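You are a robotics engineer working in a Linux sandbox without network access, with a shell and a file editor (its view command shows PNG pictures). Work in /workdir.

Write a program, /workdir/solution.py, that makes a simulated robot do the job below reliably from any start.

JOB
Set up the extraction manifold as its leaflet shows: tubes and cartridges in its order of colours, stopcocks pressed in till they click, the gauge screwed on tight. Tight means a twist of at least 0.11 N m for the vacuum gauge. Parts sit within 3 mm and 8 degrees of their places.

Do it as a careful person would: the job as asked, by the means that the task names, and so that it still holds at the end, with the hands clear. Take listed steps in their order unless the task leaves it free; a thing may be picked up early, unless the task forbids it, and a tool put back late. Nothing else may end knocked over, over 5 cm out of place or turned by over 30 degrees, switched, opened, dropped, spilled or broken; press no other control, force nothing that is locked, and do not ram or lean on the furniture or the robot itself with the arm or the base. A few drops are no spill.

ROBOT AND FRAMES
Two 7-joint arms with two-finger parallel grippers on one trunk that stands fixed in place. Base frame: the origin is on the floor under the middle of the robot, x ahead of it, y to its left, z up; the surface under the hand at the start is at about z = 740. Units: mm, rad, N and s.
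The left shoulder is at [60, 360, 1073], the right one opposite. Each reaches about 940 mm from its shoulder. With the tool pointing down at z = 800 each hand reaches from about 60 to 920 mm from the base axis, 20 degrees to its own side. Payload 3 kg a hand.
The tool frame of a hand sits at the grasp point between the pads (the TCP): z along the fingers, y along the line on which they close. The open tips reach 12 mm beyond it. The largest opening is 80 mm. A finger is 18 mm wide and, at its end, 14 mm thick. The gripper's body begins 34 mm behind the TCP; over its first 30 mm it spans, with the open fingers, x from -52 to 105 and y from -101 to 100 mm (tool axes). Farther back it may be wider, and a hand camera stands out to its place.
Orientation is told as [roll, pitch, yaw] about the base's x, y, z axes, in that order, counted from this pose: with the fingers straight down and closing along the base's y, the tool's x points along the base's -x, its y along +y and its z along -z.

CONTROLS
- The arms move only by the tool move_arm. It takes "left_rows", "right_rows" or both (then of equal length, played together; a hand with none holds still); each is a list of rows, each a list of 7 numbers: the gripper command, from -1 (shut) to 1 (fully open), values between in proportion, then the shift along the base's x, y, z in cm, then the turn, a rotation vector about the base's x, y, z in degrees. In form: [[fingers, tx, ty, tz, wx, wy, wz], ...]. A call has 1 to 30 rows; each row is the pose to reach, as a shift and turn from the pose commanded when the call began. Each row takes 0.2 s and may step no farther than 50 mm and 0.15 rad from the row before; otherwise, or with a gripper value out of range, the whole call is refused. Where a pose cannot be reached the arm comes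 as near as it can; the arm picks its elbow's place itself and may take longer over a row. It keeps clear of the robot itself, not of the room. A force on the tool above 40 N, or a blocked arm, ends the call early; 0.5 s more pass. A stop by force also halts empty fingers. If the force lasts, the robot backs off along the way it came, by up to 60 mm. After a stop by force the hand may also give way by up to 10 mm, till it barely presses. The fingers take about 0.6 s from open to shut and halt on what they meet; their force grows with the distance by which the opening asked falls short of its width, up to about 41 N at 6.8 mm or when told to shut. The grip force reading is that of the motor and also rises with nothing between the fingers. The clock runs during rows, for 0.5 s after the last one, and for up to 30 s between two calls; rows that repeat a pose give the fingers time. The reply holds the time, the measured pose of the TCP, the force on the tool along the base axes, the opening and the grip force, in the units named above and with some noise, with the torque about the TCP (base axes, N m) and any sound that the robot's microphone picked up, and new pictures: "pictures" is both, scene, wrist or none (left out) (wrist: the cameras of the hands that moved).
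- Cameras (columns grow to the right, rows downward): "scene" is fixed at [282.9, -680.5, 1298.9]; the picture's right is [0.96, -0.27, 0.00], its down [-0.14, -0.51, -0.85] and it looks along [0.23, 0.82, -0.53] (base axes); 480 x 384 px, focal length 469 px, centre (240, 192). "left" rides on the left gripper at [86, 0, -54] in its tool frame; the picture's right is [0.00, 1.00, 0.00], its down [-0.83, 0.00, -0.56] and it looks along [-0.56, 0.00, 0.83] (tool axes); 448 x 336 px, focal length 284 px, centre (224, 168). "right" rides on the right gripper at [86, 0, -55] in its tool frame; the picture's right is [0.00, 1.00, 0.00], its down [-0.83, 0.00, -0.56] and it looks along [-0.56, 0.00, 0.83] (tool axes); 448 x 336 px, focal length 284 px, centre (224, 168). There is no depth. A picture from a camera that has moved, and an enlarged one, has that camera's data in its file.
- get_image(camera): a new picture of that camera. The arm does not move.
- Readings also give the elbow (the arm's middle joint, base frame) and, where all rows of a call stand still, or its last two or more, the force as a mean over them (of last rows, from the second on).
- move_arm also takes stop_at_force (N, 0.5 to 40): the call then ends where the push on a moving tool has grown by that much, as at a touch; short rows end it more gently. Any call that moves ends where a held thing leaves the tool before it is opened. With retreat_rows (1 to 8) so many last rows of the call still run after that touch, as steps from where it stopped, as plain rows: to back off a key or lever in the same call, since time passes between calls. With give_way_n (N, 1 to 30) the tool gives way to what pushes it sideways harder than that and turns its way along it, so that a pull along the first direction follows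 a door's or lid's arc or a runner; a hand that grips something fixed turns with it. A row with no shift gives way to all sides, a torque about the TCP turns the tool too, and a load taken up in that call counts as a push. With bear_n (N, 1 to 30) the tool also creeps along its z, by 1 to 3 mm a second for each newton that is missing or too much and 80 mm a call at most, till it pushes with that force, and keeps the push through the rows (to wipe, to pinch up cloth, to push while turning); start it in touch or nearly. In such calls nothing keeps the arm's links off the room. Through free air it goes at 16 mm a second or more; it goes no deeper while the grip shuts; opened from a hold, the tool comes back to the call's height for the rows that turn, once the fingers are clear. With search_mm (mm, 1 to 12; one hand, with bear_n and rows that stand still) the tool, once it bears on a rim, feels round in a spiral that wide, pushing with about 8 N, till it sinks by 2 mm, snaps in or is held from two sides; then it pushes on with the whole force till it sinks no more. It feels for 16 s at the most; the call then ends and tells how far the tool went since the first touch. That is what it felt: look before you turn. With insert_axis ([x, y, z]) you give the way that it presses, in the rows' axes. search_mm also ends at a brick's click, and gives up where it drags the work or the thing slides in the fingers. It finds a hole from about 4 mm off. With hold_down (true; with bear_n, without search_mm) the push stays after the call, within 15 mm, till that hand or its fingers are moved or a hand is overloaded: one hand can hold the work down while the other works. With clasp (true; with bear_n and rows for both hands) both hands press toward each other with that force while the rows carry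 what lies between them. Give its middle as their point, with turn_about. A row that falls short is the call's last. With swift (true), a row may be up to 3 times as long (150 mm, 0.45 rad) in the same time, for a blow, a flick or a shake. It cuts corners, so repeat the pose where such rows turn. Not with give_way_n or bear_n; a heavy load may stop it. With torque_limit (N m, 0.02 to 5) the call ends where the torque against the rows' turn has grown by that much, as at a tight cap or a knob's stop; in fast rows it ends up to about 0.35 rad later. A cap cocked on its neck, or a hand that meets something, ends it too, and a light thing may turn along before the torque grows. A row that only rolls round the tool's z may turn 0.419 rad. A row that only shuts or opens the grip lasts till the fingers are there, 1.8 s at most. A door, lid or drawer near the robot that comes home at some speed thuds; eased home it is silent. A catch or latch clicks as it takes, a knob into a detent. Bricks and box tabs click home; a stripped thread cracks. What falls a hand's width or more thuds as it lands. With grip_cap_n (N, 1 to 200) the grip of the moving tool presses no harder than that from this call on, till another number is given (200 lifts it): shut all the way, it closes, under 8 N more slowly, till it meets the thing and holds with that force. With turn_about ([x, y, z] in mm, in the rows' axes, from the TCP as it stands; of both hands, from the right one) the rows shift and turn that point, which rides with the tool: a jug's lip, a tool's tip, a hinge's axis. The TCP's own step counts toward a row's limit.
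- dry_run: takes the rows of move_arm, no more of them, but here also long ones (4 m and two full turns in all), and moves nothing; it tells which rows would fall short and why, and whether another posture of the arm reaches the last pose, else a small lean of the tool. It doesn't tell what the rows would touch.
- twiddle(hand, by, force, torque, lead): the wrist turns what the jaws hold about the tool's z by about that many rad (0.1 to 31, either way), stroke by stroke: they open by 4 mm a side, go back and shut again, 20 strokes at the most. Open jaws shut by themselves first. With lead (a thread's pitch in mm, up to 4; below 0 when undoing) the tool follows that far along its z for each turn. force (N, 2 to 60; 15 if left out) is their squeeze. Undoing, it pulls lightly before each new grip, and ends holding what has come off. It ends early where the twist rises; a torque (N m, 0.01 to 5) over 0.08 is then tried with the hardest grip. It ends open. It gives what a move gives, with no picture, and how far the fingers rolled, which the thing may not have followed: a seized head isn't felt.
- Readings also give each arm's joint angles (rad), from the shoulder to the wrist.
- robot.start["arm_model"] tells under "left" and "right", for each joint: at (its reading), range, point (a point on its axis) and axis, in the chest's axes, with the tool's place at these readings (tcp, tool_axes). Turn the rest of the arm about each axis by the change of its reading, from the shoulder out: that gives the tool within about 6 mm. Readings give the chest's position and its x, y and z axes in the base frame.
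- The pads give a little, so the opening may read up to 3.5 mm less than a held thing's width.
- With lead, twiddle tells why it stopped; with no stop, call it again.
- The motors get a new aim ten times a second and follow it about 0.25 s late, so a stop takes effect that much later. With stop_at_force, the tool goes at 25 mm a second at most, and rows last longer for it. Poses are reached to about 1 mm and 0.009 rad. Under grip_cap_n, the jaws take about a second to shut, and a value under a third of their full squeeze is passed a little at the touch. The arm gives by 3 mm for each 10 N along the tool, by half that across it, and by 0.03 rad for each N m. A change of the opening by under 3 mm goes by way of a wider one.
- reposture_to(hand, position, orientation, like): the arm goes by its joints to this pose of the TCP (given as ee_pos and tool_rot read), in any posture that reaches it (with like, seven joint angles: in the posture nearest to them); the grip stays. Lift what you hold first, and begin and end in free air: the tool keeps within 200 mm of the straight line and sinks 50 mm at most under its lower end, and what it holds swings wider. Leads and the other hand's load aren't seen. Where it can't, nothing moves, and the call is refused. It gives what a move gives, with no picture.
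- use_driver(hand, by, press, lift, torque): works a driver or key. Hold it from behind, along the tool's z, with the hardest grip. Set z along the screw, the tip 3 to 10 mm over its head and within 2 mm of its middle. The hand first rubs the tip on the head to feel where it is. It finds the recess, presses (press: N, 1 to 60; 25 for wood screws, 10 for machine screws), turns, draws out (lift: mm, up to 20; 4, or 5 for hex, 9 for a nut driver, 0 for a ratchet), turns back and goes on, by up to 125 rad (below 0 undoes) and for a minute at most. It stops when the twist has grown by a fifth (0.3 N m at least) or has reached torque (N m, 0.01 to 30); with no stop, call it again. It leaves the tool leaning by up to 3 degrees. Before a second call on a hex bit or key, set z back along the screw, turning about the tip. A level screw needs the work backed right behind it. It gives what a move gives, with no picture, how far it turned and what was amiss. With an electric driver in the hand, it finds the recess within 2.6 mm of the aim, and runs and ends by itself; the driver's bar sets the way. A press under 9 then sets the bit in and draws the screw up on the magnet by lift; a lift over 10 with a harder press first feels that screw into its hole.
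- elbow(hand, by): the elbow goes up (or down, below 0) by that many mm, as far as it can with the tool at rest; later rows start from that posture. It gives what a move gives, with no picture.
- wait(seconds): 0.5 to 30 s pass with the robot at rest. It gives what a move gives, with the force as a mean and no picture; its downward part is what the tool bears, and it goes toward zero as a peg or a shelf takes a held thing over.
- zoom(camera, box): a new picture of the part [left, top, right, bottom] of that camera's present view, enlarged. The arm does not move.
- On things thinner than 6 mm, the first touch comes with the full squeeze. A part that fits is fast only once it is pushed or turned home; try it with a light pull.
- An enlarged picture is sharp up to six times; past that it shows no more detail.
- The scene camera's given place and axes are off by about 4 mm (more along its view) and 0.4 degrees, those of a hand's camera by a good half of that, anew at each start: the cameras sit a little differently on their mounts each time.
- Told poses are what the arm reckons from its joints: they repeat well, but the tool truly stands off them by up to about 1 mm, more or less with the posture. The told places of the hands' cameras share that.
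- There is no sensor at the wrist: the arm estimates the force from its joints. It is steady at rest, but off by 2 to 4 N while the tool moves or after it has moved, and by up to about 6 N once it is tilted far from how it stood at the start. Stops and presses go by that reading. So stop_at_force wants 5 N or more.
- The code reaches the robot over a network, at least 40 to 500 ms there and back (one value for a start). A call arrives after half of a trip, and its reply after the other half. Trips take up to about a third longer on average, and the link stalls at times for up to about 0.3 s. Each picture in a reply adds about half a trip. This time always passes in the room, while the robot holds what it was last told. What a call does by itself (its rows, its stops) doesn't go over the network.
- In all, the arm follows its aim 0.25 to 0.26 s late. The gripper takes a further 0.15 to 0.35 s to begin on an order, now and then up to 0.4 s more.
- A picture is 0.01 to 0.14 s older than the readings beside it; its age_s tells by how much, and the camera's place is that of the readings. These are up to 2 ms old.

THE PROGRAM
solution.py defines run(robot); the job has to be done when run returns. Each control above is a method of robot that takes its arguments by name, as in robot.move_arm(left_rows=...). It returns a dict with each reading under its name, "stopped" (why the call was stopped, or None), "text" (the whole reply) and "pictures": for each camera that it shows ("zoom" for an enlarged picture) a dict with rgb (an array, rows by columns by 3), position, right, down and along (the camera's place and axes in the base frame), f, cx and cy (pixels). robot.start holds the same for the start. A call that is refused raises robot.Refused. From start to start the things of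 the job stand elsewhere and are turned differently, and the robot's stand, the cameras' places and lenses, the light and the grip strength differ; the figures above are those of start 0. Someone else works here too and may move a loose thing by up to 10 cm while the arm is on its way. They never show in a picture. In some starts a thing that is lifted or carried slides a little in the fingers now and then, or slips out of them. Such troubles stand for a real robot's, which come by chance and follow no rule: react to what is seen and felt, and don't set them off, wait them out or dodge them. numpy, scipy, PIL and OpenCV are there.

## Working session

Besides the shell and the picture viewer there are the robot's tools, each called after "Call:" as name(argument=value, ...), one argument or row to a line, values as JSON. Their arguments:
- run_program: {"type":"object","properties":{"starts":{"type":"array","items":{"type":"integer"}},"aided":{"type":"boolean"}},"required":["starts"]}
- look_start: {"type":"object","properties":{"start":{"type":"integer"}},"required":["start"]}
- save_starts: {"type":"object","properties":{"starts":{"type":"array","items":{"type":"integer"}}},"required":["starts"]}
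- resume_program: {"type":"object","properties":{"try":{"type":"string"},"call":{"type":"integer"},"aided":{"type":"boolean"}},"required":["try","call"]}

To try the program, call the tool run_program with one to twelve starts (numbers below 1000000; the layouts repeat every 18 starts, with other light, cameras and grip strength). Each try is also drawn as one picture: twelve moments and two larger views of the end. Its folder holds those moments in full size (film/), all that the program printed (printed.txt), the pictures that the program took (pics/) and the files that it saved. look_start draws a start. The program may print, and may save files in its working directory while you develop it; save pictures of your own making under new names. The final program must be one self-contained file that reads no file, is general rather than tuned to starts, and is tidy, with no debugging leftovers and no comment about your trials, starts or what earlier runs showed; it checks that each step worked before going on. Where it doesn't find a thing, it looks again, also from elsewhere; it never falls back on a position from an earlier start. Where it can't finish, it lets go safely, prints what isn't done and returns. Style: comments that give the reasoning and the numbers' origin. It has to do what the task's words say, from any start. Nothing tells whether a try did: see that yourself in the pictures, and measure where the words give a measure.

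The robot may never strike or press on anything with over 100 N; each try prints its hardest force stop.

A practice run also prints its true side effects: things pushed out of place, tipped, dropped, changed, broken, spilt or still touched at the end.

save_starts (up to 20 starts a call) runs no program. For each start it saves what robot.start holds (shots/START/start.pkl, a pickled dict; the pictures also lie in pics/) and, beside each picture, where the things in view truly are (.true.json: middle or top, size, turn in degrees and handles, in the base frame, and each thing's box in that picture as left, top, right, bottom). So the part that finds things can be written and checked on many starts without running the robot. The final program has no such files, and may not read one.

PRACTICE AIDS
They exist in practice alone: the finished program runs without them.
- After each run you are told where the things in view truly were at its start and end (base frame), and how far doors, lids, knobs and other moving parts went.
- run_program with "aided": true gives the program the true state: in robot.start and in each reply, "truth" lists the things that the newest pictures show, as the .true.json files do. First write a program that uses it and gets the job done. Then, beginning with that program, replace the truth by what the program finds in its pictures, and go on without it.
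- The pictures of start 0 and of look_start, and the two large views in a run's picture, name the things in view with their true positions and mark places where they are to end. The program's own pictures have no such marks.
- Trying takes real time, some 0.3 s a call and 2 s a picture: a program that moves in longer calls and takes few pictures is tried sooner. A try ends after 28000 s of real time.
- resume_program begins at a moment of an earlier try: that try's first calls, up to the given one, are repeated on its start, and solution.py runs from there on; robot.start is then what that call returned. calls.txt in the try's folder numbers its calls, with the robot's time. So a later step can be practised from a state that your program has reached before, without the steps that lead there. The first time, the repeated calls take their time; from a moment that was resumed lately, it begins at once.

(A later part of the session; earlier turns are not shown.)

```bash
cd /workdir && ls && wc -l src/*.py && cat src/g_eyes.py
```

```text
build.sh
dev.py
devlog.py
dv.py
ed.py
lg.sh
meas.py
mont.py
pics
runs
shots
sim.py
solution.py
src
src_020
src_021
src_023
src_025
src_026
src_029
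src_034
src_old
start0
tmp
x1.py
x10.py
x11.py
x12.py
x13.py
x2.py
x22.py
x3.py
x4.py
x5.py
x6.py
x7.py
x8.py
x9.py
xlib.py
   173 src/a_geometry.py
   281 src/b_fitting.py
   189 src/c_things.py
   216 src/d_arm.py
   366 src/e_bench.py
    79 src/f_mover.py
   323 src/g_eyes.py
   300 src/h_hands.py
   312 src/i_job.py
  2239 total


# --------------------------------------------------------------------------------------------------
# Finding things and measuring them
# --------------------------------------------------------------------------------------------------

# How far a guess may be off, along and about x, y and z: on known level ground, and on any other.
LEVEL, UNEVEN = (5, 5, 0.3, 0.1, 0.1, 3), (5, 5, 3, 1.5, 1.5, 3)
SEEN = 0.25             # a thing that is there has steps under 0.3 to 0.9 of its edges, bare ground under 0.1
# The yaws at which a larger thing is looked for, and a score between those of true and of false finds.
SEARCHES = {'lid': (range(0, 180, 5), 0.55), 'carrier': (range(0, 180, 5), 0.45), 'gauge': ((0,), 0.75)}
# Places to look down on, in the tray's frame. The first two see nearly all of the bench; the others
# see what the tank and the racks hide from those, and the edges.
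LOOKOUTS = [(-60, -300, 0), (60, 40, 0), (110, -230, 0), (-170, -90, 0), (-130, 200, 0), (-60, -500, 0), (0, -150, 0)]
SIDES = unit([(0.1, 0.3, -1), (0.1, -0.3, -1)])         # two ways of looking, 33 degrees apart


def around(points, reach):
    """The corners of level squares round the points."""
    corners = reach * np.array(list(itertools.product((-1, 1), (-1, 1), (0,))))
    return (np.reshape(points, (-1, 1, 3)) + corners).reshape(-1, 3)


class Eyes:
    def __init__(self, bench, mover):
        self.bench, self.mover = bench, mover

    def survey(self):
        """Finds the tray, the tank, the leaflet with its colours, and as many of the parts as can be seen."""
        bench = self.bench
        for ahead in (520, 640, 420):
            if self.overview(ahead):
                break
        else:
            raise Trouble('the tray with the tank is not to be seen')
        bench.home = bench.berth = bench.tank.T
        self.read_leaflet()
        self.sort_tubes()
        self.look_for(bench.parts)

    def overview(self, ahead):
        """Both cameras look straight down from half a metre over the table, side by side."""
        bench, arms, pictures = self.bench, self.mover.arms, []
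        for arm in arms:
            self.mover.go(arm, pose((ahead, 40 + 240 * arm.side, 1260), axes(-Z, Y)) @ inverse(MOUNT), 80)
            pictures.append(arm.picture())
            arm.calibrate([arm.lens, pictures[-1]])
        views = [arm.view(picture) for arm, picture in zip(arms, pictures)]
        guesses = [pose((ahead + 80, 80, TABLE + TRAY_DEPTH), about(Z, yaw)) for yaw in range(-30, 31, 3)]
        score, guess = search(TRAY, guesses, views, (250, 300, 0), 7)[0]
        if score < 0.3:
            return False
        bench.tray.T = fit(TRAY, guess, views, 10, LEVEL)[0]
        for thing in (bench.lid, bench.carrier, bench.gauge):
            self.spot(thing, views, carry(bench.tray.T, (-40, 0, 0)), (300, 450, 0))
        # The cartridge block and the lid are white, which tells each camera's colour cast.
        whites = carry(bench.tray.T, [(-35 + x, -261 + y, 30) for x in (-12, 0, 12) for y in (-42, 0, 42)])
        if bench.lid.T is not None:
            whites = np.r_[whites, carry(bench.lid.T, [(x, y, LID_TOP) for x in (-30, 30) for y in (-80, -50, 50, 80)])]
        for arm, view in zip(arms, views):
            if view.shows(whites).any():
                arm.white = np.median(sample(view.rgb, view.pixels(whites[view.shows(whites)])), 0)
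        bench.tank.T = bench.tray.T
        return self.measure(bench.tank, [arm.view(picture) for arm, picture in zip(arms, pictures)], True)

    def read_leaflet(self):
        bench = self.bench
        for aside in (0, -90, 90):
            # It leans behind the tray, and is looked at nearly square on.
            arm = self.mover.vantage(carry(bench.tray.T, (215, aside, 105)), 460, unit((0.75, 0, -0.65)))
            view = arm.look()
            guesses = [bench.tray.T @ pose((190, 0, -TRAY_DEPTH), about(Z, yaw)) for yaw in range(-20, 21, 2)]
            score, guess = search(LEAFLET, guesses, [view], (110, 300, 0), 5)[0]
            if score < 0.3:
                continue
            bench.leaflet.T = fit(LEAFLET, guess, [view], 8, LEVEL)[0]
            drawn, paper = [carry(bench.leaflet.T, tube) for tube in DRAWN_TUBES], carry(bench.leaflet.T, BARE_PAPER)
            view = arm.look(around([*drawn[0], *drawn[-1], *paper], 30))
            bench.order = colour_order([view.at(tube) - np.median(view.at(paper), 0) for tube in drawn])
            if bench.order:
                return
        raise Trouble("the leaflet's colours cannot be read")

    def sort_tubes(self):
        """Tells the tubes in their rack apart by their labels, seen from above and in front."""
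        bench = self.bench
        feet = carry(bench.tray.T, RACK_PLACES)
        for back in (120, 220, 170):
            view = self.mover.vantage(feet.mean(0) - back * X, 400).look()
            fronts = feet + 8 * unit((view.eye - feet) * (1, 1, 0))
            order = colour_order([view.at(front + np.arange(60, 92, 4)[:, None] * Z) for front in fronts])
            if order:
                for tube in bench.tubes:
                    tube.T = pose(feet[order.index(tube.colour)], bench.tray.T[:3, :3])
                return
        raise Trouble('the four tubes are not in their rack')

    def look_for(self, things):
        """Looks round until the place of each is known: first where one was last, then everywhere."""
        for thing in things:
            if thing.T is None and thing.from_hole:         # it may have slipped back in
                thing.T, thing.source = thing.source, None
                if not self.present(thing):
                    thing.T = None
        lost = [thing for thing in things if thing.T is None and thing.last is not None]
        lookouts = carry(self.bench.tray.T, LOOKOUTS)
        for thing in lost:
            self.track(thing, [thing.last])
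        for point in (*(thing.last for thing in lost), *lookouts):
            if any(thing.T is None for thing in things):
                for glimpse in self.scan(point, 400):
                    if any(thing.T is None for thing in things) and self.vacant(glimpse):
                        self.scan(glimpse, 280)
        for thing in lost:
            self.track(thing, lookouts[:3])
            if thing.T is not None and thing.kind in ('lid', 'carrier'):
                self.examine(thing, thing.middle)

    def find(self, *things):
        self.look_for(things)
        for thing in things:
            if thing.T is None:
                raise Trouble(f'the {thing.name} is nowhere to be seen')

    def vacant(self, point, margin=6, but=None):
        """Whether no known part accounts for what is seen at this point."""
        return all(solid.distance(point) > margin
                   for part in self.bench.parts if part is not but for solid in part.solids())

    def scan(self, place, distance):
        """Looks down on a place for every part that is not known. Returns where some show only in part."""
        bench, glimpses = self.bench, []
        arm = self.mover.vantage(np.r_[place[:2], bench.ground(place)], distance)
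        view = arm.look()
        for thing in (bench.lid, bench.carrier, bench.gauge):
            if thing.T is None and not thing.placed:
                self.spot(thing, [view], view.point(view.centre, TABLE + TRAY_DEPTH), (250, 250, 0))
        # Stopcocks come last: by then the ends of the cartridges, which are beige too, are accounted for.
        for alike in (*([part] for part in bench.cartridges + bench.tubes), bench.stopcocks):
            missing = [part for part in alike if part.T is None and not part.placed]
            reach = 55 if alike[0].colour else 30
            for point in self.suspects(missing[0], view) if missing else ():
                if not view.shows(around(point, reach / 2)).all():
                    glimpses.append(point)
                elif missing and self.vacant(point) and self.locate(missing[0], arm.look(around(point, reach)), point):
                    missing.pop(0)
        return glimpses

    def spot(self, thing, views, middle, span):
        """Searches wide pictures for one of the larger things."""
        yaws, least = SEARCHES[thing.kind]
        guesses = [pose(middle, self.bench.tray.T[:3, :3] @ about(Z, yaw)) for yaw in yaws]
        score, guess = search(thing.shape, guesses, views, span, 5)[0]
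        if score > least:
            guess[2, 3] = self.bench.ground(guess[:3, 3])
            thing.T = guess
            if not self.measure(thing, views):
                thing.T = None

    def suspects(self, part, view):
        """The places in a wide picture that have the part's colour and, roughly, its outline."""
        bench = self.bench
        for floor in (TABLE + 4, bench.ground(bench.lid.middle)) if bench.lid.placed else (TABLE + 4,):
            points = spots(view, part.colour or part.kind, floor + 8, bench.room([part]).solids)
            within = np.abs(carry(inverse(bench.tray.T), points) - (-30, -50, 0)) < (330, 560, np.inf)
            for point in points[within.all(1) & (np.abs(bench.ground(points) - floor) < 8)][:12]:
                if search(part.shape, bench.lying_poses(part, point), [view], (16, 16, 0), 2.7)[0][0] > 0.2:
                    yield point

    def track(self, part, places):
        """Looks for a lost slender part round these places. It need not have come to lie flat, so
        spots of its colour are looked at from two sides, which tells how high they are."""
        bench, kind = self.bench, part.colour or part.kind
        for place in places:
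            if part.T is not None or not part.slender:
                return
            place = np.r_[place[:2], bench.ground(place)]
            first, second = (self.mover.vantage(place, 360, way).look() for way in SIDES)
            amount, points = colour_map(second, kind, place[2]), []
            for spot in spots(first, kind, place[2])[:20]:
                sight = first.point(first.pixels(spot), np.arange(TABLE + 5, TABLE + 200, 2)[:, None])
                amounts = sample(amount, second.pixels(sight))
                point = np.median(sight[amounts >= 0.9 * amounts.max()], 0)
                if amounts.max() > 0.8 and all(solid.distance(point) > 6 for solid in bench.coloured()):
                    points.append(point)
            for point in points[:4]:
                if self.examine(part, point):
                    return

    def examine(self, thing, point):
        """Fits a thing near this point from two sides, however it leans. Returns whether it is there."""
        bench, fits = self.bench, []
        reach = {'stopcock': 25, 'cartridge': 45, 'tube': 55}.get(thing.kind, 110)
        outer = around([point - reach / 2 * Z, point + reach / 2 * Z], reach)
        views = [self.mover.vantage(point, 180 + reach, way).look(outer) for way in SIDES]
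        guesses = [pose(point - R @ thing.core, R) for R in thing.attitudes()]
        span = (10, 10, 0) if thing.kind == 'stopcock' else (12, 12, 15)
        guesses = [T for _, T in search(thing.shape, guesses, views, span, 2.5)[:8]]
        if thing.slender:           # its middle looks the same from both ends
            guesses += [T @ pose(2 * thing.core, about(X, 180)) for T in guesses[:3]]
        screens = bench.room([thing, bench.tank]).solids
        for T in guesses:
            for near in (8, 4):
                T, share = fit(thing.shape, T, views, near, (5, 5, 5, 8, 8, 25), T[:3, :3], screens, thing.core)
            fits.append((T, share))
        T, share = max(fits, key=lambda hit: hit[1])
        found = share > SEEN + 0.05 and self.vacant(carry(T, thing.core), 3, thing)
        if found:
            flat = bench.resting(thing, T) if thing.slender else T
            thing.T, thing.propped = T, angle(T[:3, 2], flat[:3, 2]) > 8 or T[2, 3] > flat[2, 3] + 4
        return found

    def settle(self, part, guess, view):
        """The best fit of a lying part from a rough guess, and its share. On the tray's rim it may lie tipped."""
        bench, screens, fits = self.bench, self.bench.room([part]).solids, []
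        # It goes along the line of sight to the height at which it would rest there.
        found = carry(guess, part.core)
        middle = view.point(view.pixels(found), carry(bench.resting(part, guess), part.core)[2])
        guess = bench.resting(part, shifted(guess, middle - found))
        level, basis = bench.level(around(carry(guess, part.skin), 4)), axes(Z, guess[:3, 2])
        spread = (4, 4, 0.5, 5, 1, 6) if level else (4, 4, 1.5, 20, 5, 6)
        for tip in (0,) if level else (0, -8, 8, -16, 16):
            T = nudged(guess, np.r_[0, 0, 0, tip * basis[:, 1]], middle)
            for reach in (6, 3):
                T, share = fit(part.shape, T, [view], reach, spread, basis, screens, part.core)
            # A fit that reaches into another thing by more than the 1.5 mm that the two may be off is less likely.
            depth = -min(solid.distance(carry(T, part.skin)).min() for solid in screens)
            fits.append((T, share - abs(tip) / 1000 - np.clip(depth - 1.5, 0, 3) / 30))
        return max(fits, key=lambda hit: hit[1])

    def locate(self, part, view, point):
        """Fits a lying part near this point, whichever way it lies. Returns whether it is there.

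        Its middle looks the same from both ends, so the best find is set against itself turned round.
        """
        guess = search(part.shape, self.bench.lying_poses(part, point), [view], (18, 18, 0), 2)[0][1]
        first = self.settle(part, guess, view)
        second = self.settle(part, first[0] @ pose(2 * part.core, about(X, 180)), view)
        T, share = max(first, second, key=lambda hit: hit[1])
        found = share > SEEN + 0.05 and self.vacant(carry(T, part.core), 3, part)
        if found:
            part.T = T
        return found

    def measure(self, thing, views, afar=False):
        """Fits a thing anew, within some 8 mm of where it was. Returns whether it is there.

        The tank shows too faintly to be told from other things except as a whole; so only from afar is it
        looked for farther off, and it is never given up for lost.
        """
        bench = self.bench
        if thing.slender and not (thing.upright or thing.propped):
            return self.locate(thing, views[0], thing.middle)
        span, most = (100, 15) if afar and thing is bench.tank else (8, 6)
        turns = {'stopcock': range(-30, 31, 6), 'tank': range(-most, most + 1, 3), 'lid': range(-6, 7, 3),
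                 'carrier': range(-6, 7, 3)}.get(thing.kind, (0,))
        shape, clear = thing.shape, [thing]
        if thing is bench.tank and bench.lid.placed:
            shape, clear = CLOSED_TANK, [thing, bench.lid]
        elif thing.placed and thing.kind in ('carrier', 'tube'):            # those show through the glass
            clear.append(bench.tank)
        guesses = [thing.T @ pose(R=about(Z, turn)) for turn in turns]
        guess = search(shape, guesses, views, (span, span, 0), 2 + span // 50)[0][1]
        # Its height is known, unless it reaches onto the tray's rim or has yet to be shown to sit right down.
        level = thing.kind != 'cartridge' and thing.upright and (
            thing.placed or thing is bench.tank or bench.level(thing.points(3)))
        T, share = fit(shape, guess, views, 4, LEVEL if level else UNEVEN, screens=bench.room(clear).solids)
        if share > SEEN and thing is bench.tank:
            bench.stand_tank(T)
        elif share > SEEN:
            thing.T = T
        return share > SEEN

    def present(self, thing, arm=None):
        """Measures a thing from where this arm is, and failing that, from two other places."""
        points = thing.points(12 if thing.upright else 22)
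        if arm and self.measure(thing, [arm.look(points)]):
            return True
        ways = (0, 0, -1), (0.4, 0, -0.9)
        if thing.slender and thing.upright:         # only from the side does it show that it stands
            ways = (0.8, 0, -0.6), (0, 0, -1) if thing.kind == 'tube' else (0.6, 0.35, -0.7)
        elif thing is self.bench.tank and self.bench.lid.placed:        # from above, the lid would hide the valve
            ways = (0.3, 0.5, -0.8), (0.6, 0.3, -0.75)
        lookers = (self.mover.vantage(thing.middle, 200 if thing.slender else 320, unit(way)) for way in ways)
        return any(self.measure(thing, [looker.look(points)], True) for looker in lookers)

    def inspect(self, thing, arm=None):
        if not self.present(thing, arm):
            if thing is not self.bench.tank:
                thing.lose()
            raise Trouble(f'the {thing.name} is not where it should be')

    def doubt(self, thing):
        """After the fingers have not found a thing as it was seen. The long edges of a lid or carrier
        that has been pushed lengthwise still fit where they were, so the larger things are looked for anew."""
        if thing.kind in SEARCHES:
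            thing.lose()
        else:
            self.inspect(thing)

    def measure_grip(self, arm, socket=None):
        """Fits the held thing in the hand, where it lies square between the pads but may have slid.

        The stopcock that it is to go into is fitted in the same picture, so that the errors of arm
        and camera drop out of the way from one to the other. Returns whether the held thing was made out.
        """
        thing, fits = arm.load, []
        view = arm.look(np.concatenate([part.points(6) for part in (thing, socket) if part]))
        basis = axes(thing.T[:3, 2], np.cross(arm.tool[:3, 1], thing.T[:3, 2]))
        pads = carry(inverse(arm.grip), 3.35 * Z)
        for reach, slide, swing in ((2, 1.5, 3), (7, 4, 8)):
            spread = (slide, 0.4, slide, 0.7, swing, 15 if thing.kind == 'stopcock' else 0.7)
            fits.append(fit(thing.shape, thing.T, [view], reach, spread, basis, pivot=pads, rounds=4))
        # The far-reaching fit may be drawn to edges behind the thing, so it counts only if it is clearly better.
        # For the lid it never does: the tank's rim under it has edges just like its own.
        T, share = fits[fits[1][1] > max(fits[0][1] + 0.09, SEEN) and thing.kind != 'lid']
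        if share > SEEN:
            thing.T, arm.grip = T, inverse(arm.tool) @ T
        if socket:          # the picture tells least about how far away it is
            T, found = fit(socket.shape, socket.T, [view], 3, (0.8, 2, 1, 0.1, 0.1, 3), axes(Z, view.camera[:3, 2]),
                           self.bench.room([socket, self.bench.lid]).solids, rounds=4)
            socket.T = T if found > SEEN else socket.T
        return share > SEEN
```

```bash
cd /workdir && cat src/h_hands.py
```

```text
# --------------------------------------------------------------------------------------------------
# Single acts: picking a thing up, putting it into its place, laying it elsewhere
# --------------------------------------------------------------------------------------------------

# Where a thing is tried until it goes in, in mm ahead and aside of its aim as the camera sees it. The
# narrowest sockets take a tip that is 1.5 mm off, so tries that lie 2.1 mm apart leave nothing out.
PROBES = [0 * X, 0 * X] + [2.1 * about(Z, turn) @ X for turn in (0, 180, 60, 240, 120, 300)] + [
    3.7 * about(Z, turn) @ X for turn in (0, 180, 30, 210, 150, 330, 90, 270)]


class Seat:
    """The poses in which a thing may be put, and the stopcock that they are on, if any. `entry` tells how
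    far over them the thing can first meet a rim, and `end` to where it is lowered: under them, if it is to bear."""

    def __init__(self, poses_, entry, end=-3.0, force=8.0, socket=None, leeway=None):
        self.poses, self.entry, self.end, self.force = np.reshape(poses_, (-1, 4, 4)), entry, end, force
        self.socket = socket
        self.sunk = entry > 100         # in the tank, which the relief takes for solid
        # It is in when it has gone half way or, where it is not to bear, as far as it was meant to.
        self.leeway = leeway or (12 if self.sunk else end + 1.5 if end > 0 else entry / 2)


class Plan:
    def __init__(self, cost=np.inf, arm=None, grasp=None, place=None):
        self.cost, self.arm, self.grasp, self.place = cost, arm, grasp, place


def way_out(thing, grip):
    """How the opened hand leaves a thing before it rises, in the tool frame.

    A cartridge's flange is wider than the opened pads, so they first back off it sideways.
    """
    axis = grip[:3, 2]
    return -26 * unit(Z - axis * axis[2]) * (thing.kind == 'cartridge')


class Hands:
    def __init__(self, bench, mover, eyes):
        self.bench, self.mover, self.eyes = bench, mover, eyes
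        self.seed = 0                   # of the random grasps; a new one after each trouble

    def grasps(self, thing, seat, room):
        """The ways to take a thing as it lies or stands now: for putting it on the seat, if there is one."""
        if not thing.slender or thing.upright and thing.kind in HOLDS:
            return roomy(room, top_grasps(thing))
        grasps = lying_grasps(thing, seat is not None, room, self.seed)
        if seat and thing.kind == 'stopcock' and not self.bench.level(thing.points(2)):
            grasps.costs = grasps.costs + 4         # on the rim its height is too uncertain for so short a hold
        return grasps

    def plan(self, thing, seat=None, arm=None, room=None):
        """The best arm, grasp and pose on the seat. If an arm is given, it is over the thing already."""
        room, best = room or self.bench.room([thing]), Plan()
        grasps = self.grasps(thing, seat, room)
        ranks = grasps.ranks()
        if seat:            # each then takes long to weigh, so the dearer ones are thinned out to some 80
            ranks = ranks[np.diff(np.floor(15 * np.log(1 + np.arange(len(ranks) + 1)))) > 0]
        for start, hand in itertools.product(range(0, len(ranks), 90), [arm] if arm else self.mover.arms):
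            lot = grasps[ranks[start:start + 90]]
            if lot.costs[0] > best.cost - (1 if start else 0):
                break
            costs = lot.costs + strain(hand, lot.tools, room)
            if arm:
                costs += [arm.off(pose(arm.tool[:3, 3], tool[:3, :3])) / 30 for tool in lot.tools]
            for k in np.argsort(costs)[:40]:
                if costs[k] > best.cost - 0.2 or costs[k] == np.inf:
                    break
                extra, place = self.best_place(hand, thing, lot[k:k + 1], seat, room) if seat else (0, None)
                if costs[k] + extra < best.cost:
                    best = Plan(costs[k] + extra, hand, lot[k:k + 1], place)
        return best

    def best_place(self, arm, thing, grasp, seat, room):
        """The cost of the easiest of the seat's poses for a thing so held, and that pose."""
        grip, tips = grasp.grips[0], finger_skin(grasp.shut[0] + 6)
        tools, out = seat.poses @ inverse(grip), way_out(thing, grip)
        free = room.relief(4).rise(tools, np.r_[HAND, HAND + out]) < 0
        if not seat.sunk:
            free &= room.relief(1.5).rise(tools, np.r_[tips, tips + out / 2, tips + out]) < 0
        if not free.any():
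            return np.inf, None
        costs = strain(arm, tools[free], room)
        if out.any():
            costs = np.maximum(costs, strain(arm, tools[free] @ pose(out), room))
        if not seat.sunk:
            costs += 2 * (room.relief(5).rise(tools[free], np.r_[tips, tips + out]) > 0)
        return costs.min(), seat.poses[free][costs.argmin()]

    def take(self, thing, seat=None):
        """Shuts a hand on a thing. Returns the arm and the pose that the thing is to have on the seat."""
        plan = self.plan(thing, seat)
        if not plan.arm:
            raise Trouble(f'no hand has room to take the {thing.name}')
        arm = plan.arm
        self.mover.travel(arm, shifted(plan.grasp.tools[0], (60 if thing.slender else 90) * Z), plan.grasp.widths[0])
        # Someone may have moved it while the hand was on its way.
        self.eyes.inspect(thing, arm)
        plan = self.plan(thing, seat, arm)
        if not plan.arm:
            raise Trouble(f'the {arm.name} hand has no room to take the {thing.name}')
        tool, width = plan.grasp.tools[0], plan.grasp.shut[0]
        self.mover.travel(arm, shifted(tool, 40 * Z), plan.grasp.widths[0])
        arm.move(shifted(tool, 24 * Z), step=9) or arm.move(tool, step=4, stop_at_force=9)
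        if arm.tool[2, 3] > tool[2, 3] + 2.5:           # a touch nearer than that is only the ground
            arm.move(shifted(arm.tool, 45 * Z), step=15)
            self.eyes.doubt(thing)
            raise Trouble(f'the fingers met something on their way down to the {thing.name}')
        # Tubes are of thin glass. A part that is held by its two ends must not sink into a pad with its tip.
        endwise = thing.slender and abs(thing.T[:3, 2] @ tool[:3, 1]) > 0.9
        squeeze = 15 if endwise else 20 if thing.kind == 'tube' else 200
        jammed = arm.move(arm.tool if arm.reply['stopped'] else tool, opening=0, hold=3, grip_cap_n=squeeze)
        if jammed or arm.gap < width - 5:           # the pads give by up to 3.5 mm
            arm.move(arm.tool, opening=max(width, arm.gap) + 4, hold=2)
            arm.move(shifted(arm.tool, 45 * Z), step=15)
            self.eyes.doubt(thing)
            raise Trouble(f'the fingers missed the {thing.name}')
        if arm.gap < width + 3:         # the pads have squared and centred it
            arm.grip = shifted(plan.grasp.grips[0], carry(inverse(arm.tool), tool[:3, 3]) * (1, 0, 1))
        else:
            arm.grip = inverse(arm.tool) @ thing.T
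        return arm, plan.place

    def pick(self, thing, seat=None):
        """Takes a thing and lifts it."""
        arm, place = self.take(thing, seat)
        arm.load, thing.source, thing.propped = thing, arm.tool @ arm.grip, False
        if thing.kind == 'stopcock' and thing.from_hole:
            # Should it have snapped in, it would take the lid along; a twist of 5 degrees frees it.
            arm.move(nudged(arm.tool, np.r_[0.5 * Z, 11 * Z], thing.middle), hold=1)
        if arm.move(shifted(arm.tool, 45 * Z), step=12):
            raise Trouble(f'the {thing.name} did not come up')
        return arm, place

    def lower(self, arm, place, force, step):
        """Lowers the held thing toward a pose until it bears with that force."""
        return arm.move(place @ inverse(arm.grip), step=step, stop_at_force=force)

    def insert(self, arm, place, seat):
        """Brings the held thing to its pose on the seat, feeling about for the way in where it meets a rim."""
        thing, height = arm.load, seat.entry + 3
        if not self.eyes.measure_grip(arm):
            raise Trouble(f'the {thing.name} does not sit square in the fingers')
        self.mover.travel(arm, shifted(place, (seat.entry + 12) * Z) @ inverse(arm.grip))
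        facing = axes(Z, (arm.tool @ arm.mount)[:3, 2])
        for aside in PROBES:
            self.eyes.measure_grip(arm, seat.socket)        # it may slide on the way, or from being pressed on a rim
            if seat.socket:
                place = pose(carry(seat.socket.T, 25 * Z), place[:3, :3])
            aim = shifted(place, facing @ aside)
            arm.move(shifted(aim, height * Z) @ inverse(arm.grip), step=8, hold=1)
            self.lower(arm, shifted(aim, seat.end * Z), seat.force, 3.5 if seat.sunk else 1.5)
            short = (thing.T - place)[2, 3]
            if short < seat.leeway:
                return
            height = max(short, min(seat.entry, short + 5)) + 4
            arm.move(shifted(arm.tool, (height - short) * Z))
        raise Trouble(f'the {thing.name} does not go in')

    def let_go(self, arm, rise=60, out=(0, 0, 0)):
        """Opens by 3 mm a side or a little more, and leaves the thing where it is."""
        arm.load = None
        arm.move(arm.tool, opening=max(arm.gap, 15) + 7, hold=2)
        away = arm.tool @ pose(out)
        arm.move(away, shifted(away, 20 * Z), step=10)
        arm.move(shifted(away, rise * Z))

    def put(self, arm, place, seat, rise=60):
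        """Inserts the held thing, lets go of it, and looks whether it has stayed."""
        thing = arm.load
        self.insert(arm, place, seat)
        self.let_go(arm, rise, way_out(thing, arm.grip))
        self.check(thing, place, arm)

    def check(self, thing, place, arm=None):
        """Looks whether a thing is at its place. One that stands in a narrow socket can only be turned in it."""
        thing.T, thing.source, thing.placed = place, None, True
        for looker in (arm, None):
            self.eyes.inspect(thing, looker)
            off = 0 if thing.kind in ('stopcock', 'cartridge') else np.linalg.norm((thing.T - place)[:3, 3])
            if off < 3.5 and (thing.kind != 'stopcock' or angle(thing.T[:3, 0], place[:3, 0]) < 6):
                return
        thing.placed = False
        raise Trouble(f'the {thing.name} is off its place')

    def set_down(self, arm, place):
        thing = arm.load
        self.mover.travel(arm, shifted(place, 16 * Z) @ inverse(arm.grip))
        self.lower(arm, place, 8, 3)
        self.let_go(arm)
        if not thing.slender:           # it has dropped flat on its foot
            thing.T = pose((*thing.T[:2, 3], self.bench.ground(thing.middle)), about(Z, heading(thing.T[:3, 0])))

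    def press(self, top):
        """Presses down on a point with the ends of the fingers, at 12 N."""
        arm, tool = self.mover.handiest(spun(pose(top + 16 * Z, DOWN), 30), self.bench.room())
        self.mover.travel(arm, shifted(tool, 10 * Z), 4)
        arm.move(shifted(tool, -14 * Z), step=2, stop_at_force=12)
        arm.move(shifted(tool, 30 * Z), step=15)

    def clear_spot(self, arm, seat):
        """Where to lay the held part, and turned how, for a hand to take it from there to the seat with ease."""
        bench, part, hands = self.bench, arm.load, self.mover.arms
        room = bench.room([part], finished=True)
        grasps = self.grasps(part, seat, Room([], []))
        grasp = grasps[[grasps.costs.argmin()]]
        now, later = inverse(arm.grip), inverse(grasp.grips[0])
        if part.slender:            # if it is held aslant, it will fall flat
            later = pose(part.core, part.T[:3, :3].T @ bench.resting(part, part.T)[:3, :3]) @ pose(-part.core) @ later
        onward = np.minimum([self.best_place(hand, part, grasp, seat, bench.room([part]))[0] for hand in hands], 20)
        # The tray, and the table for 180 mm on either side of it; the nearest places first.
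        grid = np.stack(np.meshgrid(np.arange(-160, 81, 20), np.arange(-540, 521, 20), [0]), -1).reshape(-1, 3)
        places = carry(bench.tray.T, grid)
        places[:, 2] = bench.ground(places)
        places = places[np.argsort(np.linalg.norm(places - part.middle, axis=1))]
        held = np.r_[part.skin, carry(now, finger_skin(arm.gap + 8))]
        lowest = carry(part.T, held)[:, 2].min()
        for space, most in ((60, 3), (35, 8)):          # from all other things, and the strain that will do
            free = places[Relief([solid.grown(space) for solid in room.solids], 0).under(places) == 0]
            for lot in np.split(free, range(60, len(free), 60)):
                steps = [np.r_[(place - part.middle)[:2], place[2] + 1 - lowest, 0, 0, yaw]
                         for place in lot for yaw in range(0, 360, 30)]
                drops = np.reshape([nudged(part.T, step, part.middle) for step in steps], (-1, 4, 4))
                drops = drops[room.relief(15, 0).rise(drops, held) < 0]
                # The ground must be level under it, and for as far as it may roll.
                drops = drops[bench.level(riding(drops, part.skin[::9])[..., None, :]
                                          + space / 4 * np.array([X, Y, -X, -Y]), (1, 2))]
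                for tool in (now, later):
                    drops = drops[room.relief(15, 2).rise(drops @ tool, HAND) < 0]
                taking = [strain(hand, drops @ later, room) + cost for hand, cost in zip(hands, onward - onward.min())]
                costs = strain(arm, drops @ now, room) + np.min(taking, 0)
                if (costs < most).any():
                    return drops[(costs + np.linalg.norm(drops[:, :3, 3] - part.middle, axis=1) / 150).argmin()]
        raise Trouble(f'there is no clear spot for the {part.name}')

    def shift(self, part, seat=None):
        """Lays a part down elsewhere, and finds how it lies there. A port stands in for a seat not yet known."""
        goal = {'gauge': (0, -143, 76), 'lid': (0, 0, TANK_TOP)}.get(part.kind, (0, PLACES[0], 170))
        arm, _ = self.pick(part)
        self.set_down(arm, self.clear_spot(arm, seat or Seat(spun(self.bench.home @ pose(goal), 30), 0)))
        point = part.middle
        if part.slender:            # it has rolled or swung as the pads let go
            arm = self.mover.vantage(point, 220)
            if not self.eyes.locate(part, arm.look(around(point, 60)), point):
                part.lose()
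                raise Trouble(f'the {part.name} did not stay where it was laid')

    def drag(self, place):
        """Slides the tank lengthwise over the tray, with its lid and all that is on that.

        The pads sit between its wall and its valve, so they take it along even if they slip.
        """
        bench, tank = self.bench, self.bench.tank
        arm, tool = self.mover.handiest(np.array([tank.T @ PIPE_HOLD]), bench.room(bench.aboard()))
        for height in (200, 40):            # a hand that leans so far keeps its elbow up only if it comes in high
            self.mover.travel(arm, shifted(tool, height * Z), 30)
        held = not arm.move(tool, step=4, stop_at_force=9)
        if held:
            arm.move(tool, opening=0, hold=3, grip_cap_n=200)
            held = 7 < arm.gap < 15
        if held:
            self.pull(arm, place @ PIPE_HOLD)
            bench.stand_tank(shifted(place, (arm.tool - place @ PIPE_HOLD)[:3, 3] * (1, 1, 0)))
        self.let_go(arm)
        self.eyes.inspect(tank)
        if apart(tank.T, place) > 10:
            raise Trouble('the tank did not follow the hand' if held else "the fingers missed the tank's pipe")

    def pull(self, arm, goal):
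        """The tank's 15 N of drag hold the arm back by 7 mm, so it is aimed on by what is missing, and then eased."""
        lead = np.zeros(3)
        stopped = arm.move(goal, step=14, hold=1)
        for _ in range(3):
            lag = (goal - arm.tool)[:3, 3]
            if not stopped and 1.2 < np.linalg.norm(lag) < 12:
                stopped = arm.move(shifted(arm.tool, lag), hold=1)
                lead += lag
        if not stopped:
            arm.move(shifted(arm.tool, -lead))

    def put_back(self, arm):
        """Returns the held thing to where it was taken; one that stood in a hole must find that again."""
        thing = arm.load
        if thing.from_hole and self.eyes.measure_grip(arm):
            self.insert(arm, thing.source, Seat(thing.source, *((30, 1) if thing.kind == 'tube' else (7.8, 3))))
            self.let_go(arm)
        else:
            self.set_down(arm, shifted(thing.source, Z))

    def recover(self):
        """After a trouble the hands come up, and are emptied."""
        self.seed += 1
        for arm in self.mover.arms:
            if arm not in self.mover.parked:
                if not arm.load and arm.opening == 0:
                    arm.move(arm.tool, opening=arm.gap + 7, hold=2)
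                arm.move(shifted(arm.tool, 40 * Z), step=15)
                if arm.load:
                    self.put_back(arm)
```

```bash
cd /workdir && cat src/i_job.py
```

```text
# --------------------------------------------------------------------------------------------------
# The job, in the leaflet's order
# --------------------------------------------------------------------------------------------------

TRIES = 8               # of each step
# Costs of plans. A plain grasp with room to spare costs 2; one with only 1.5 mm beside the fingers, 5 more.
EASY, SHIFTING = 6.0, 4.0


class Job:
    def __init__(self, robot):
        self.robot, self.bench = robot, Bench()
        self.mover = Mover(robot, self.bench)
        self.eyes = Eyes(self.bench, self.mover)
        self.hands = Hands(self.bench, self.mover, self.eyes)
        self.tight = False

    def attempt(self, step, *arguments):
        for again in range(TRIES):
            try:
                if again:
                    self.hands.recover()
                return step(*arguments)
            except Exception as trouble:            # a refused call or a failed fit is a trouble like any other
                print(f'Trouble: {trouble}.')
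        raise Trouble(f'it went wrong {TRIES} times over')

    def do(self):
        """Goes through the leaflet's steps, and once more through those that the last look finds undone."""
        bench = self.bench
        self.eyes.survey()
        self.attempt(self.sink_carrier)
        for colour, y in zip(bench.order, PLACES):
            self.attempt(self.stand_tube, next(tube for tube in bench.tubes if tube.colour == colour), y)
        self.attempt(self.close_lid)
        # The inner ports come first, while the hand can still get at them past the outer ones.
        inner_first = sorted(zip(bench.order, PLACES), key=lambda pair: abs(pair[1]))
        for _ in range(2):
            for colour, y in inner_first:
                if not self.stopcock_at(y):
                    self.attempt(self.press_stopcock, y)
            for colour, y in inner_first:
                cartridge = next(part for part in bench.cartridges if part.colour == colour)
                if not cartridge.placed:
                    self.attempt(self.plug_cartridge, cartridge, y)
            self.attempt(self.click_again)
            if not bench.gauge.placed:
                self.attempt(self.set_gauge)
                self.attempt(self.tighten_gauge)
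            self.review()
            if not self.undone():
                break

    def sink_carrier(self):
        """It is held by its 14 mm post, and stands 11 mm up in the tank."""
        carrier, tank = self.bench.carrier, self.bench.tank
        self.eyes.find(carrier)
        self.eyes.inspect(tank)
        seat = Seat(spun(tank.T @ pose(11 * Z), 180), TANK_TOP - 11)
        arm, place = self.hands.pick(carrier, seat)
        self.hands.put(arm, place, seat, 110)

    def stand_tube(self, tube, y):
        """Only when they close across the tank do the fingers pass its rim. They let go 3 mm short."""
        carrier, hands = self.bench.carrier, self.hands
        self.eyes.find(tube)
        if not tube.upright:
            self.clear_round_tank()
            self.rack_tube(tube, BLOCK_PLACES)
        y *= np.sign(carrier.T[:3, 1] @ self.bench.tank.T[:3, 1])
        seat = Seat(spun(carrier.T @ pose((0, y, 3.6)), 180), TANK_TOP - 14.6, 3)
        if np.linalg.norm((tube.T - seat.poses[0])[:3, 3]) < 3.5:          # it has fallen into its own hole
            return hands.check(tube, seat.poses[0])
        if hands.plan(tube, seat).cost > EASY:
            self.rack_tube(tube, BLOCK_PLACES[:1])
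        hands.put(*hands.pick(tube, seat), seat)

    def rack_tube(self, tube, holes):
        """Stands a tube in the empty block: one that has fallen, or one that the other hand must take over."""
        tray = self.bench.tray.T
        seat = Seat([spun(tray @ pose(hole), 15) for hole in holes], 30, force=10)
        self.hands.put(*self.fetch([tube], seat), seat)
        tube.T, tube.placed = pose(tube.T[:3, 3], tray[:3, :3]), False

    def shift_cost(self, part, room=None):
        return self.hands.plan(part, room=room).cost

    def hemmed_in(self):
        """The parts that are hard to get at beside the built-up manifold. The hand is at ease 150 mm from it."""
        bench = self.bench
        parts = [part for part in bench.scattered() if part not in bench.aboard()]
        away = bench.aboard() if apart(bench.tank.T, bench.home) > 10 else []
        later = bench.room([*away, *parts, *[bench.lid] * (not bench.lid.placed)], finished=True)
        near = [part for part in parts if from_tank(bench.home, part.middle) < 150]
        return [part for part in near if self.shift_cost(part, later) > EASY]

    def clear_round_tank(self):
        """Shifts those parts, with the tank drawn away from them if need be, and brings the tank home again."""
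        bench = self.bench
        self.eyes.look_for(bench.parts)
        for _ in bench.scattered():
            parts = self.hemmed_in()
            if not parts:
                break
            self.free(min(parts, key=self.shift_cost), True)
        if apart(bench.tank.T, bench.home) > 10:
            self.move_tank(bench.home)

    def make_room(self, part):
        """Slides the tank away from a part. The tray lets it go 220 mm to the left, the racks 70 mm to the right."""
        bench, costs = self.bench, []
        room = bench.room(bench.aboard())
        bare = bench.room([*bench.aboard(), *bench.scattered()])
        places = np.array([bench.tank.T] + [bench.home @ pose(y * Y) for y in (220, 170, 120, -70)])
        for place in places:
            beside = Room(bare.solids + [solid.at(place) for solid in MANIFOLD_BULK], bare.floors)
            tools = np.linspace(bench.tank.T, place, 8) @ PIPE_HOLD
            efforts = [self.shift_cost(other) for other in self.in_way(place)]
            efforts.append(min(strain(arm, tools[-1:], room)[0] for arm in self.mover.arms) / 5)
            costs.append(self.shift_cost(part, beside) + sum(efforts))
            if (room.relief(4).rise(tools, HAND) > 0).any():
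                costs[-1] = np.inf
        best = np.argmax(costs <= min(costs) + 1)           # the longer moves free other parts as well
        if best:
            self.move_tank(places[best])

    def in_way(self, place):
        """The loose parts that are in the tank's way to this place."""
        bench, way = self.bench, (place - self.bench.tank.T)[:3, 3]
        return [part for part in bench.parts if part.T is not None and part not in bench.aboard()
                and swept(bench.tank.solids(), way, carry(part.T, part.skin))]

    def move_tank(self, place):
        """Moves the tank with all that is in it, after clearing its way."""
        bench = self.bench
        bench.berth = place
        for part in sorted(self.in_way(place), key=self.shift_cost):
            self.hands.shift(part)
        self.hands.drag(place)

    def free(self, part, movable=False, seat=None):
        """Shifts a part to a clear spot, and before it what keeps the hand from it: other parts, or the tank."""
        bench = self.bench
        for _ in range(4):
            cost = self.shift_cost(part)
            if cost < EASY:
                break
            near = {other: self.shift_cost(other) for other in bench.scattered()
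                    if other is not part and np.linalg.norm(other.middle - part.middle) < 130}
            near = {other: effort + np.linalg.norm(other.middle - part.middle) / 50
                    for other, effort in near.items() if effort < 2 * EASY}
            if near and self.shift_cost(part, bench.room([part, *near])) + 2 < cost:
                left = {other: min(self.shift_cost(part, bench.room([part, other])), 30) for other in near}
                self.hands.shift(min(near, key=lambda other: near[other] + left[other]))
            elif movable and self.shift_cost(part, bench.room([part, *near, *bench.aboard()])) + 2 < cost:
                self.make_room(part)
                movable = False
            else:
                break
        self.hands.shift(part, seat)

    def fetch(self, parts, seat):
        """Picks up the handiest of these lying parts so that it can be stood on the seat."""
        hands = self.hands
        costs = [hands.plan(part, seat).cost for part in parts]
        part = parts[int(np.argmin(costs))]
        if min(costs) > EASY + 2:
            shifts = [self.shift_cost(part) for part in parts]
            if min(costs) == np.inf or min(costs) > min(shifts) + SHIFTING:
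                part = parts[int(np.argmin(shifts))]
                self.free(part, seat=seat)
        return hands.pick(part, seat)

    def close_lid(self):
        lid, tank = self.bench.lid, self.bench.tank
        self.eyes.find(lid)
        # With one edge caught on the rim, its middle stays half of the plug's depth too high.
        seat = Seat(spun(tank.T @ pose((TANK_TOP - PLUG) * Z), 180), PLUG, force=10, leeway=PLUG / 2 - 0.8)
        arm, place = self.hands.pick(lid, seat)
        self.hands.insert(arm, place, seat)
        self.hands.let_go(arm)
        self.hands.check(lid, place)

    def port(self, y):
        """Where a stopcock sits at this y of the tank, with its handle to the front as the leaflet shows."""
        lid, front = self.bench.lid.T, self.bench.tank.T[:3, 0]
        return lid @ pose(R=about(Z, 0 if lid[:3, 0] @ front > 0 else 180)) @ pose((0, y, LID_TOP), about(Z, 180))

    def stopcock_at(self, y):
        return next((part for part in self.bench.stopcocks
                     if part.placed and np.linalg.norm((part.T - self.port(y))[:3, 3]) < 10), None)

    def unclicked(self):
        """How many of the stopcocks in the lid have, by ear, not clicked in or come loose again."""
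        return sum(part.placed for part in self.bench.stopcocks) - sum(arm.clicks for arm in self.mover.arms)

    def press_stopcock(self, y):
        """Stands a stopcock loosely in an outer port, takes it anew from above, and presses it home.

        Once it has clicked it no longer turns, and the way it lay decides where its handle points in
        the first grasp. Let go 4 mm short, it drops into the port without a click.
        """
        bench, hands = self.bench, self.hands
        self.clear_round_tank()
        loose = [part for part in bench.stopcocks if part.T is not None and not part.placed]
        if not loose:
            raise Trouble('no loose stopcock is to be seen')
        stopcock = next((part for part in loose if part.upright), None)
        if not stopcock:
            outer = [self.port(end) for end in ((y,) if abs(y) == PLACES[0] else (PLACES[0], PLACES[-1]))]
            seat = Seat([spun(port, 15) for port in outer], 8.8, 4, 13)
            arm, place = self.fetch(loose, seat)
            stopcock = arm.load
            hands.insert(arm, place, seat)
            hands.let_go(arm)
            stopcock.T = shifted(place, Z)
        seat = Seat(self.port(y), 8.8, force=13)
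        arm, place = hands.pick(stopcock, seat)
        clicks = arm.clicks
        hands.insert(arm, place, seat)
        if arm.clicks == clicks:
            hands.lower(arm, shifted(stopcock.T, -6 * Z), 20, 1.5)
        hands.let_go(arm)
        hands.check(stopcock, place, arm)
        if self.unclicked() > 0:
            hands.press(carry(stopcock.T, 25 * Z))

    def plug_cartridge(self, cartridge, y):
        """Its tip goes 10 mm into the stopcock, till its shoulder bears."""
        self.eyes.find(cartridge)
        self.clear_round_tank()
        stopcock = self.stopcock_at(y)
        seat = Seat(spun(stopcock.T @ pose(25 * Z), 15), 9.8, force=14, socket=stopcock)
        self.hands.put(*self.fetch([cartridge], seat), seat)

    def click_again(self):
        """A push from the side can pop a stopcock out of its catch; one on its cartridge clicks it back in."""
        for cartridge in self.bench.cartridges:
            if self.unclicked() > 0:
                self.hands.press(carry(cartridge.T, 66 * Z))

    def set_gauge(self):
        """Its neck drops 6 mm over the valve's stud before the thread takes."""
        gauge = self.bench.gauge
        self.eyes.find(gauge)
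        self.clear_round_tank()
        seat = Seat(spun(self.bench.tank.T @ pose((0, -143, 76)), 15), 6)
        arm, place = self.fetch([gauge], seat)
        self.hands.put(arm, place, seat)

    def tighten_gauge(self):
        """Turns it 40 degrees at a time, which is all that the hand can swing beside the tank.

        The thread is 4 turns long. The pads slip at 0.3 N m, so 0.2 leaves a margin on either side.
        """
        gauge, room = self.bench.gauge, self.bench.room([self.bench.gauge])
        # The two ends of a stroke, with the camera away from the tank.
        ends = poses(carry(gauge.T, 34 * Z), self.bench.tank.T[:3, :3] @ turned('Z', (110, 70)) @ DOWN)
        arm = min(self.mover.arms, key=lambda hand: strain(hand, ends, room).sum())
        self.mover.travel(arm, shifted(ends[0], 50 * Z), 50)
        if arm.move(ends[0], step=5, stop_at_force=10, grip_cap_n=200):
            raise Trouble('the fingers met something on their way down to the gauge')
        stops = 0
        for stroke in range(60):
            arm.move(shifted(ends[0], -min(stroke / 9, 4) * Z), opening=48)
            arm.note(self.robot.twiddle(hand=arm.name, by=0.7, force=15, torque=0.2, lead=1))
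            stops = stops + 1 if 'rose to the torque' in (arm.reply['stopped'] or '') else 0
            if stops == 2:          # a second stroke confirms that it was the gauge that resisted
                break
        arm.move(shifted(arm.tool, 60 * Z), step=15, opening=50)
        self.tight = stops == 2
        if not self.tight:
            raise Trouble('the gauge does not come tight')

    def review(self):
        """Looks at the manifold from the front, for parts that later work has knocked off or raised."""
        bench = self.bench
        arm = self.mover.vantage(carry(bench.tank.T, 180 * Z), 280, unit((0.85, 0, -0.5)))
        for part in (*bench.stopcocks, *bench.cartridges):
            try:
                self.eyes.inspect(part, arm)
            except Trouble as trouble:
                print(f'Trouble: {trouble}.')
        for part in bench.cartridges:
            if part.placed and part.T[2, 3] > self.port(0)[2, 3] + 25 + 2.5:
                self.hands.press(carry(part.T, 66 * Z))

    def undone(self):
        return ([part.name for part in self.bench.parts if not part.placed]
                + ['clicking every stopcock in'] * (self.unclicked() > 0) + ['tightening the gauge'] * (not self.tight))

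    def withdraw(self):
        """Lays down what a hand still holds, and takes the hands up and clear."""
        for arm in self.mover.arms:
            try:
                if arm.load:
                    self.hands.set_down(arm, shifted(arm.load.source, Z))
                self.mover.soar(arm)
            except (Trouble, self.robot.Refused) as trouble:
                print(f'Trouble: {trouble}.')


def run(robot):
    job = Job(robot)
    try:
        job.do()
    except Exception as trouble:
        print(f'Stopping: {trouble}.')
    job.withdraw()
    print(f'Not done: {", ".join(job.undone())}.' if job.undone() else 'The manifold is set up.')
```

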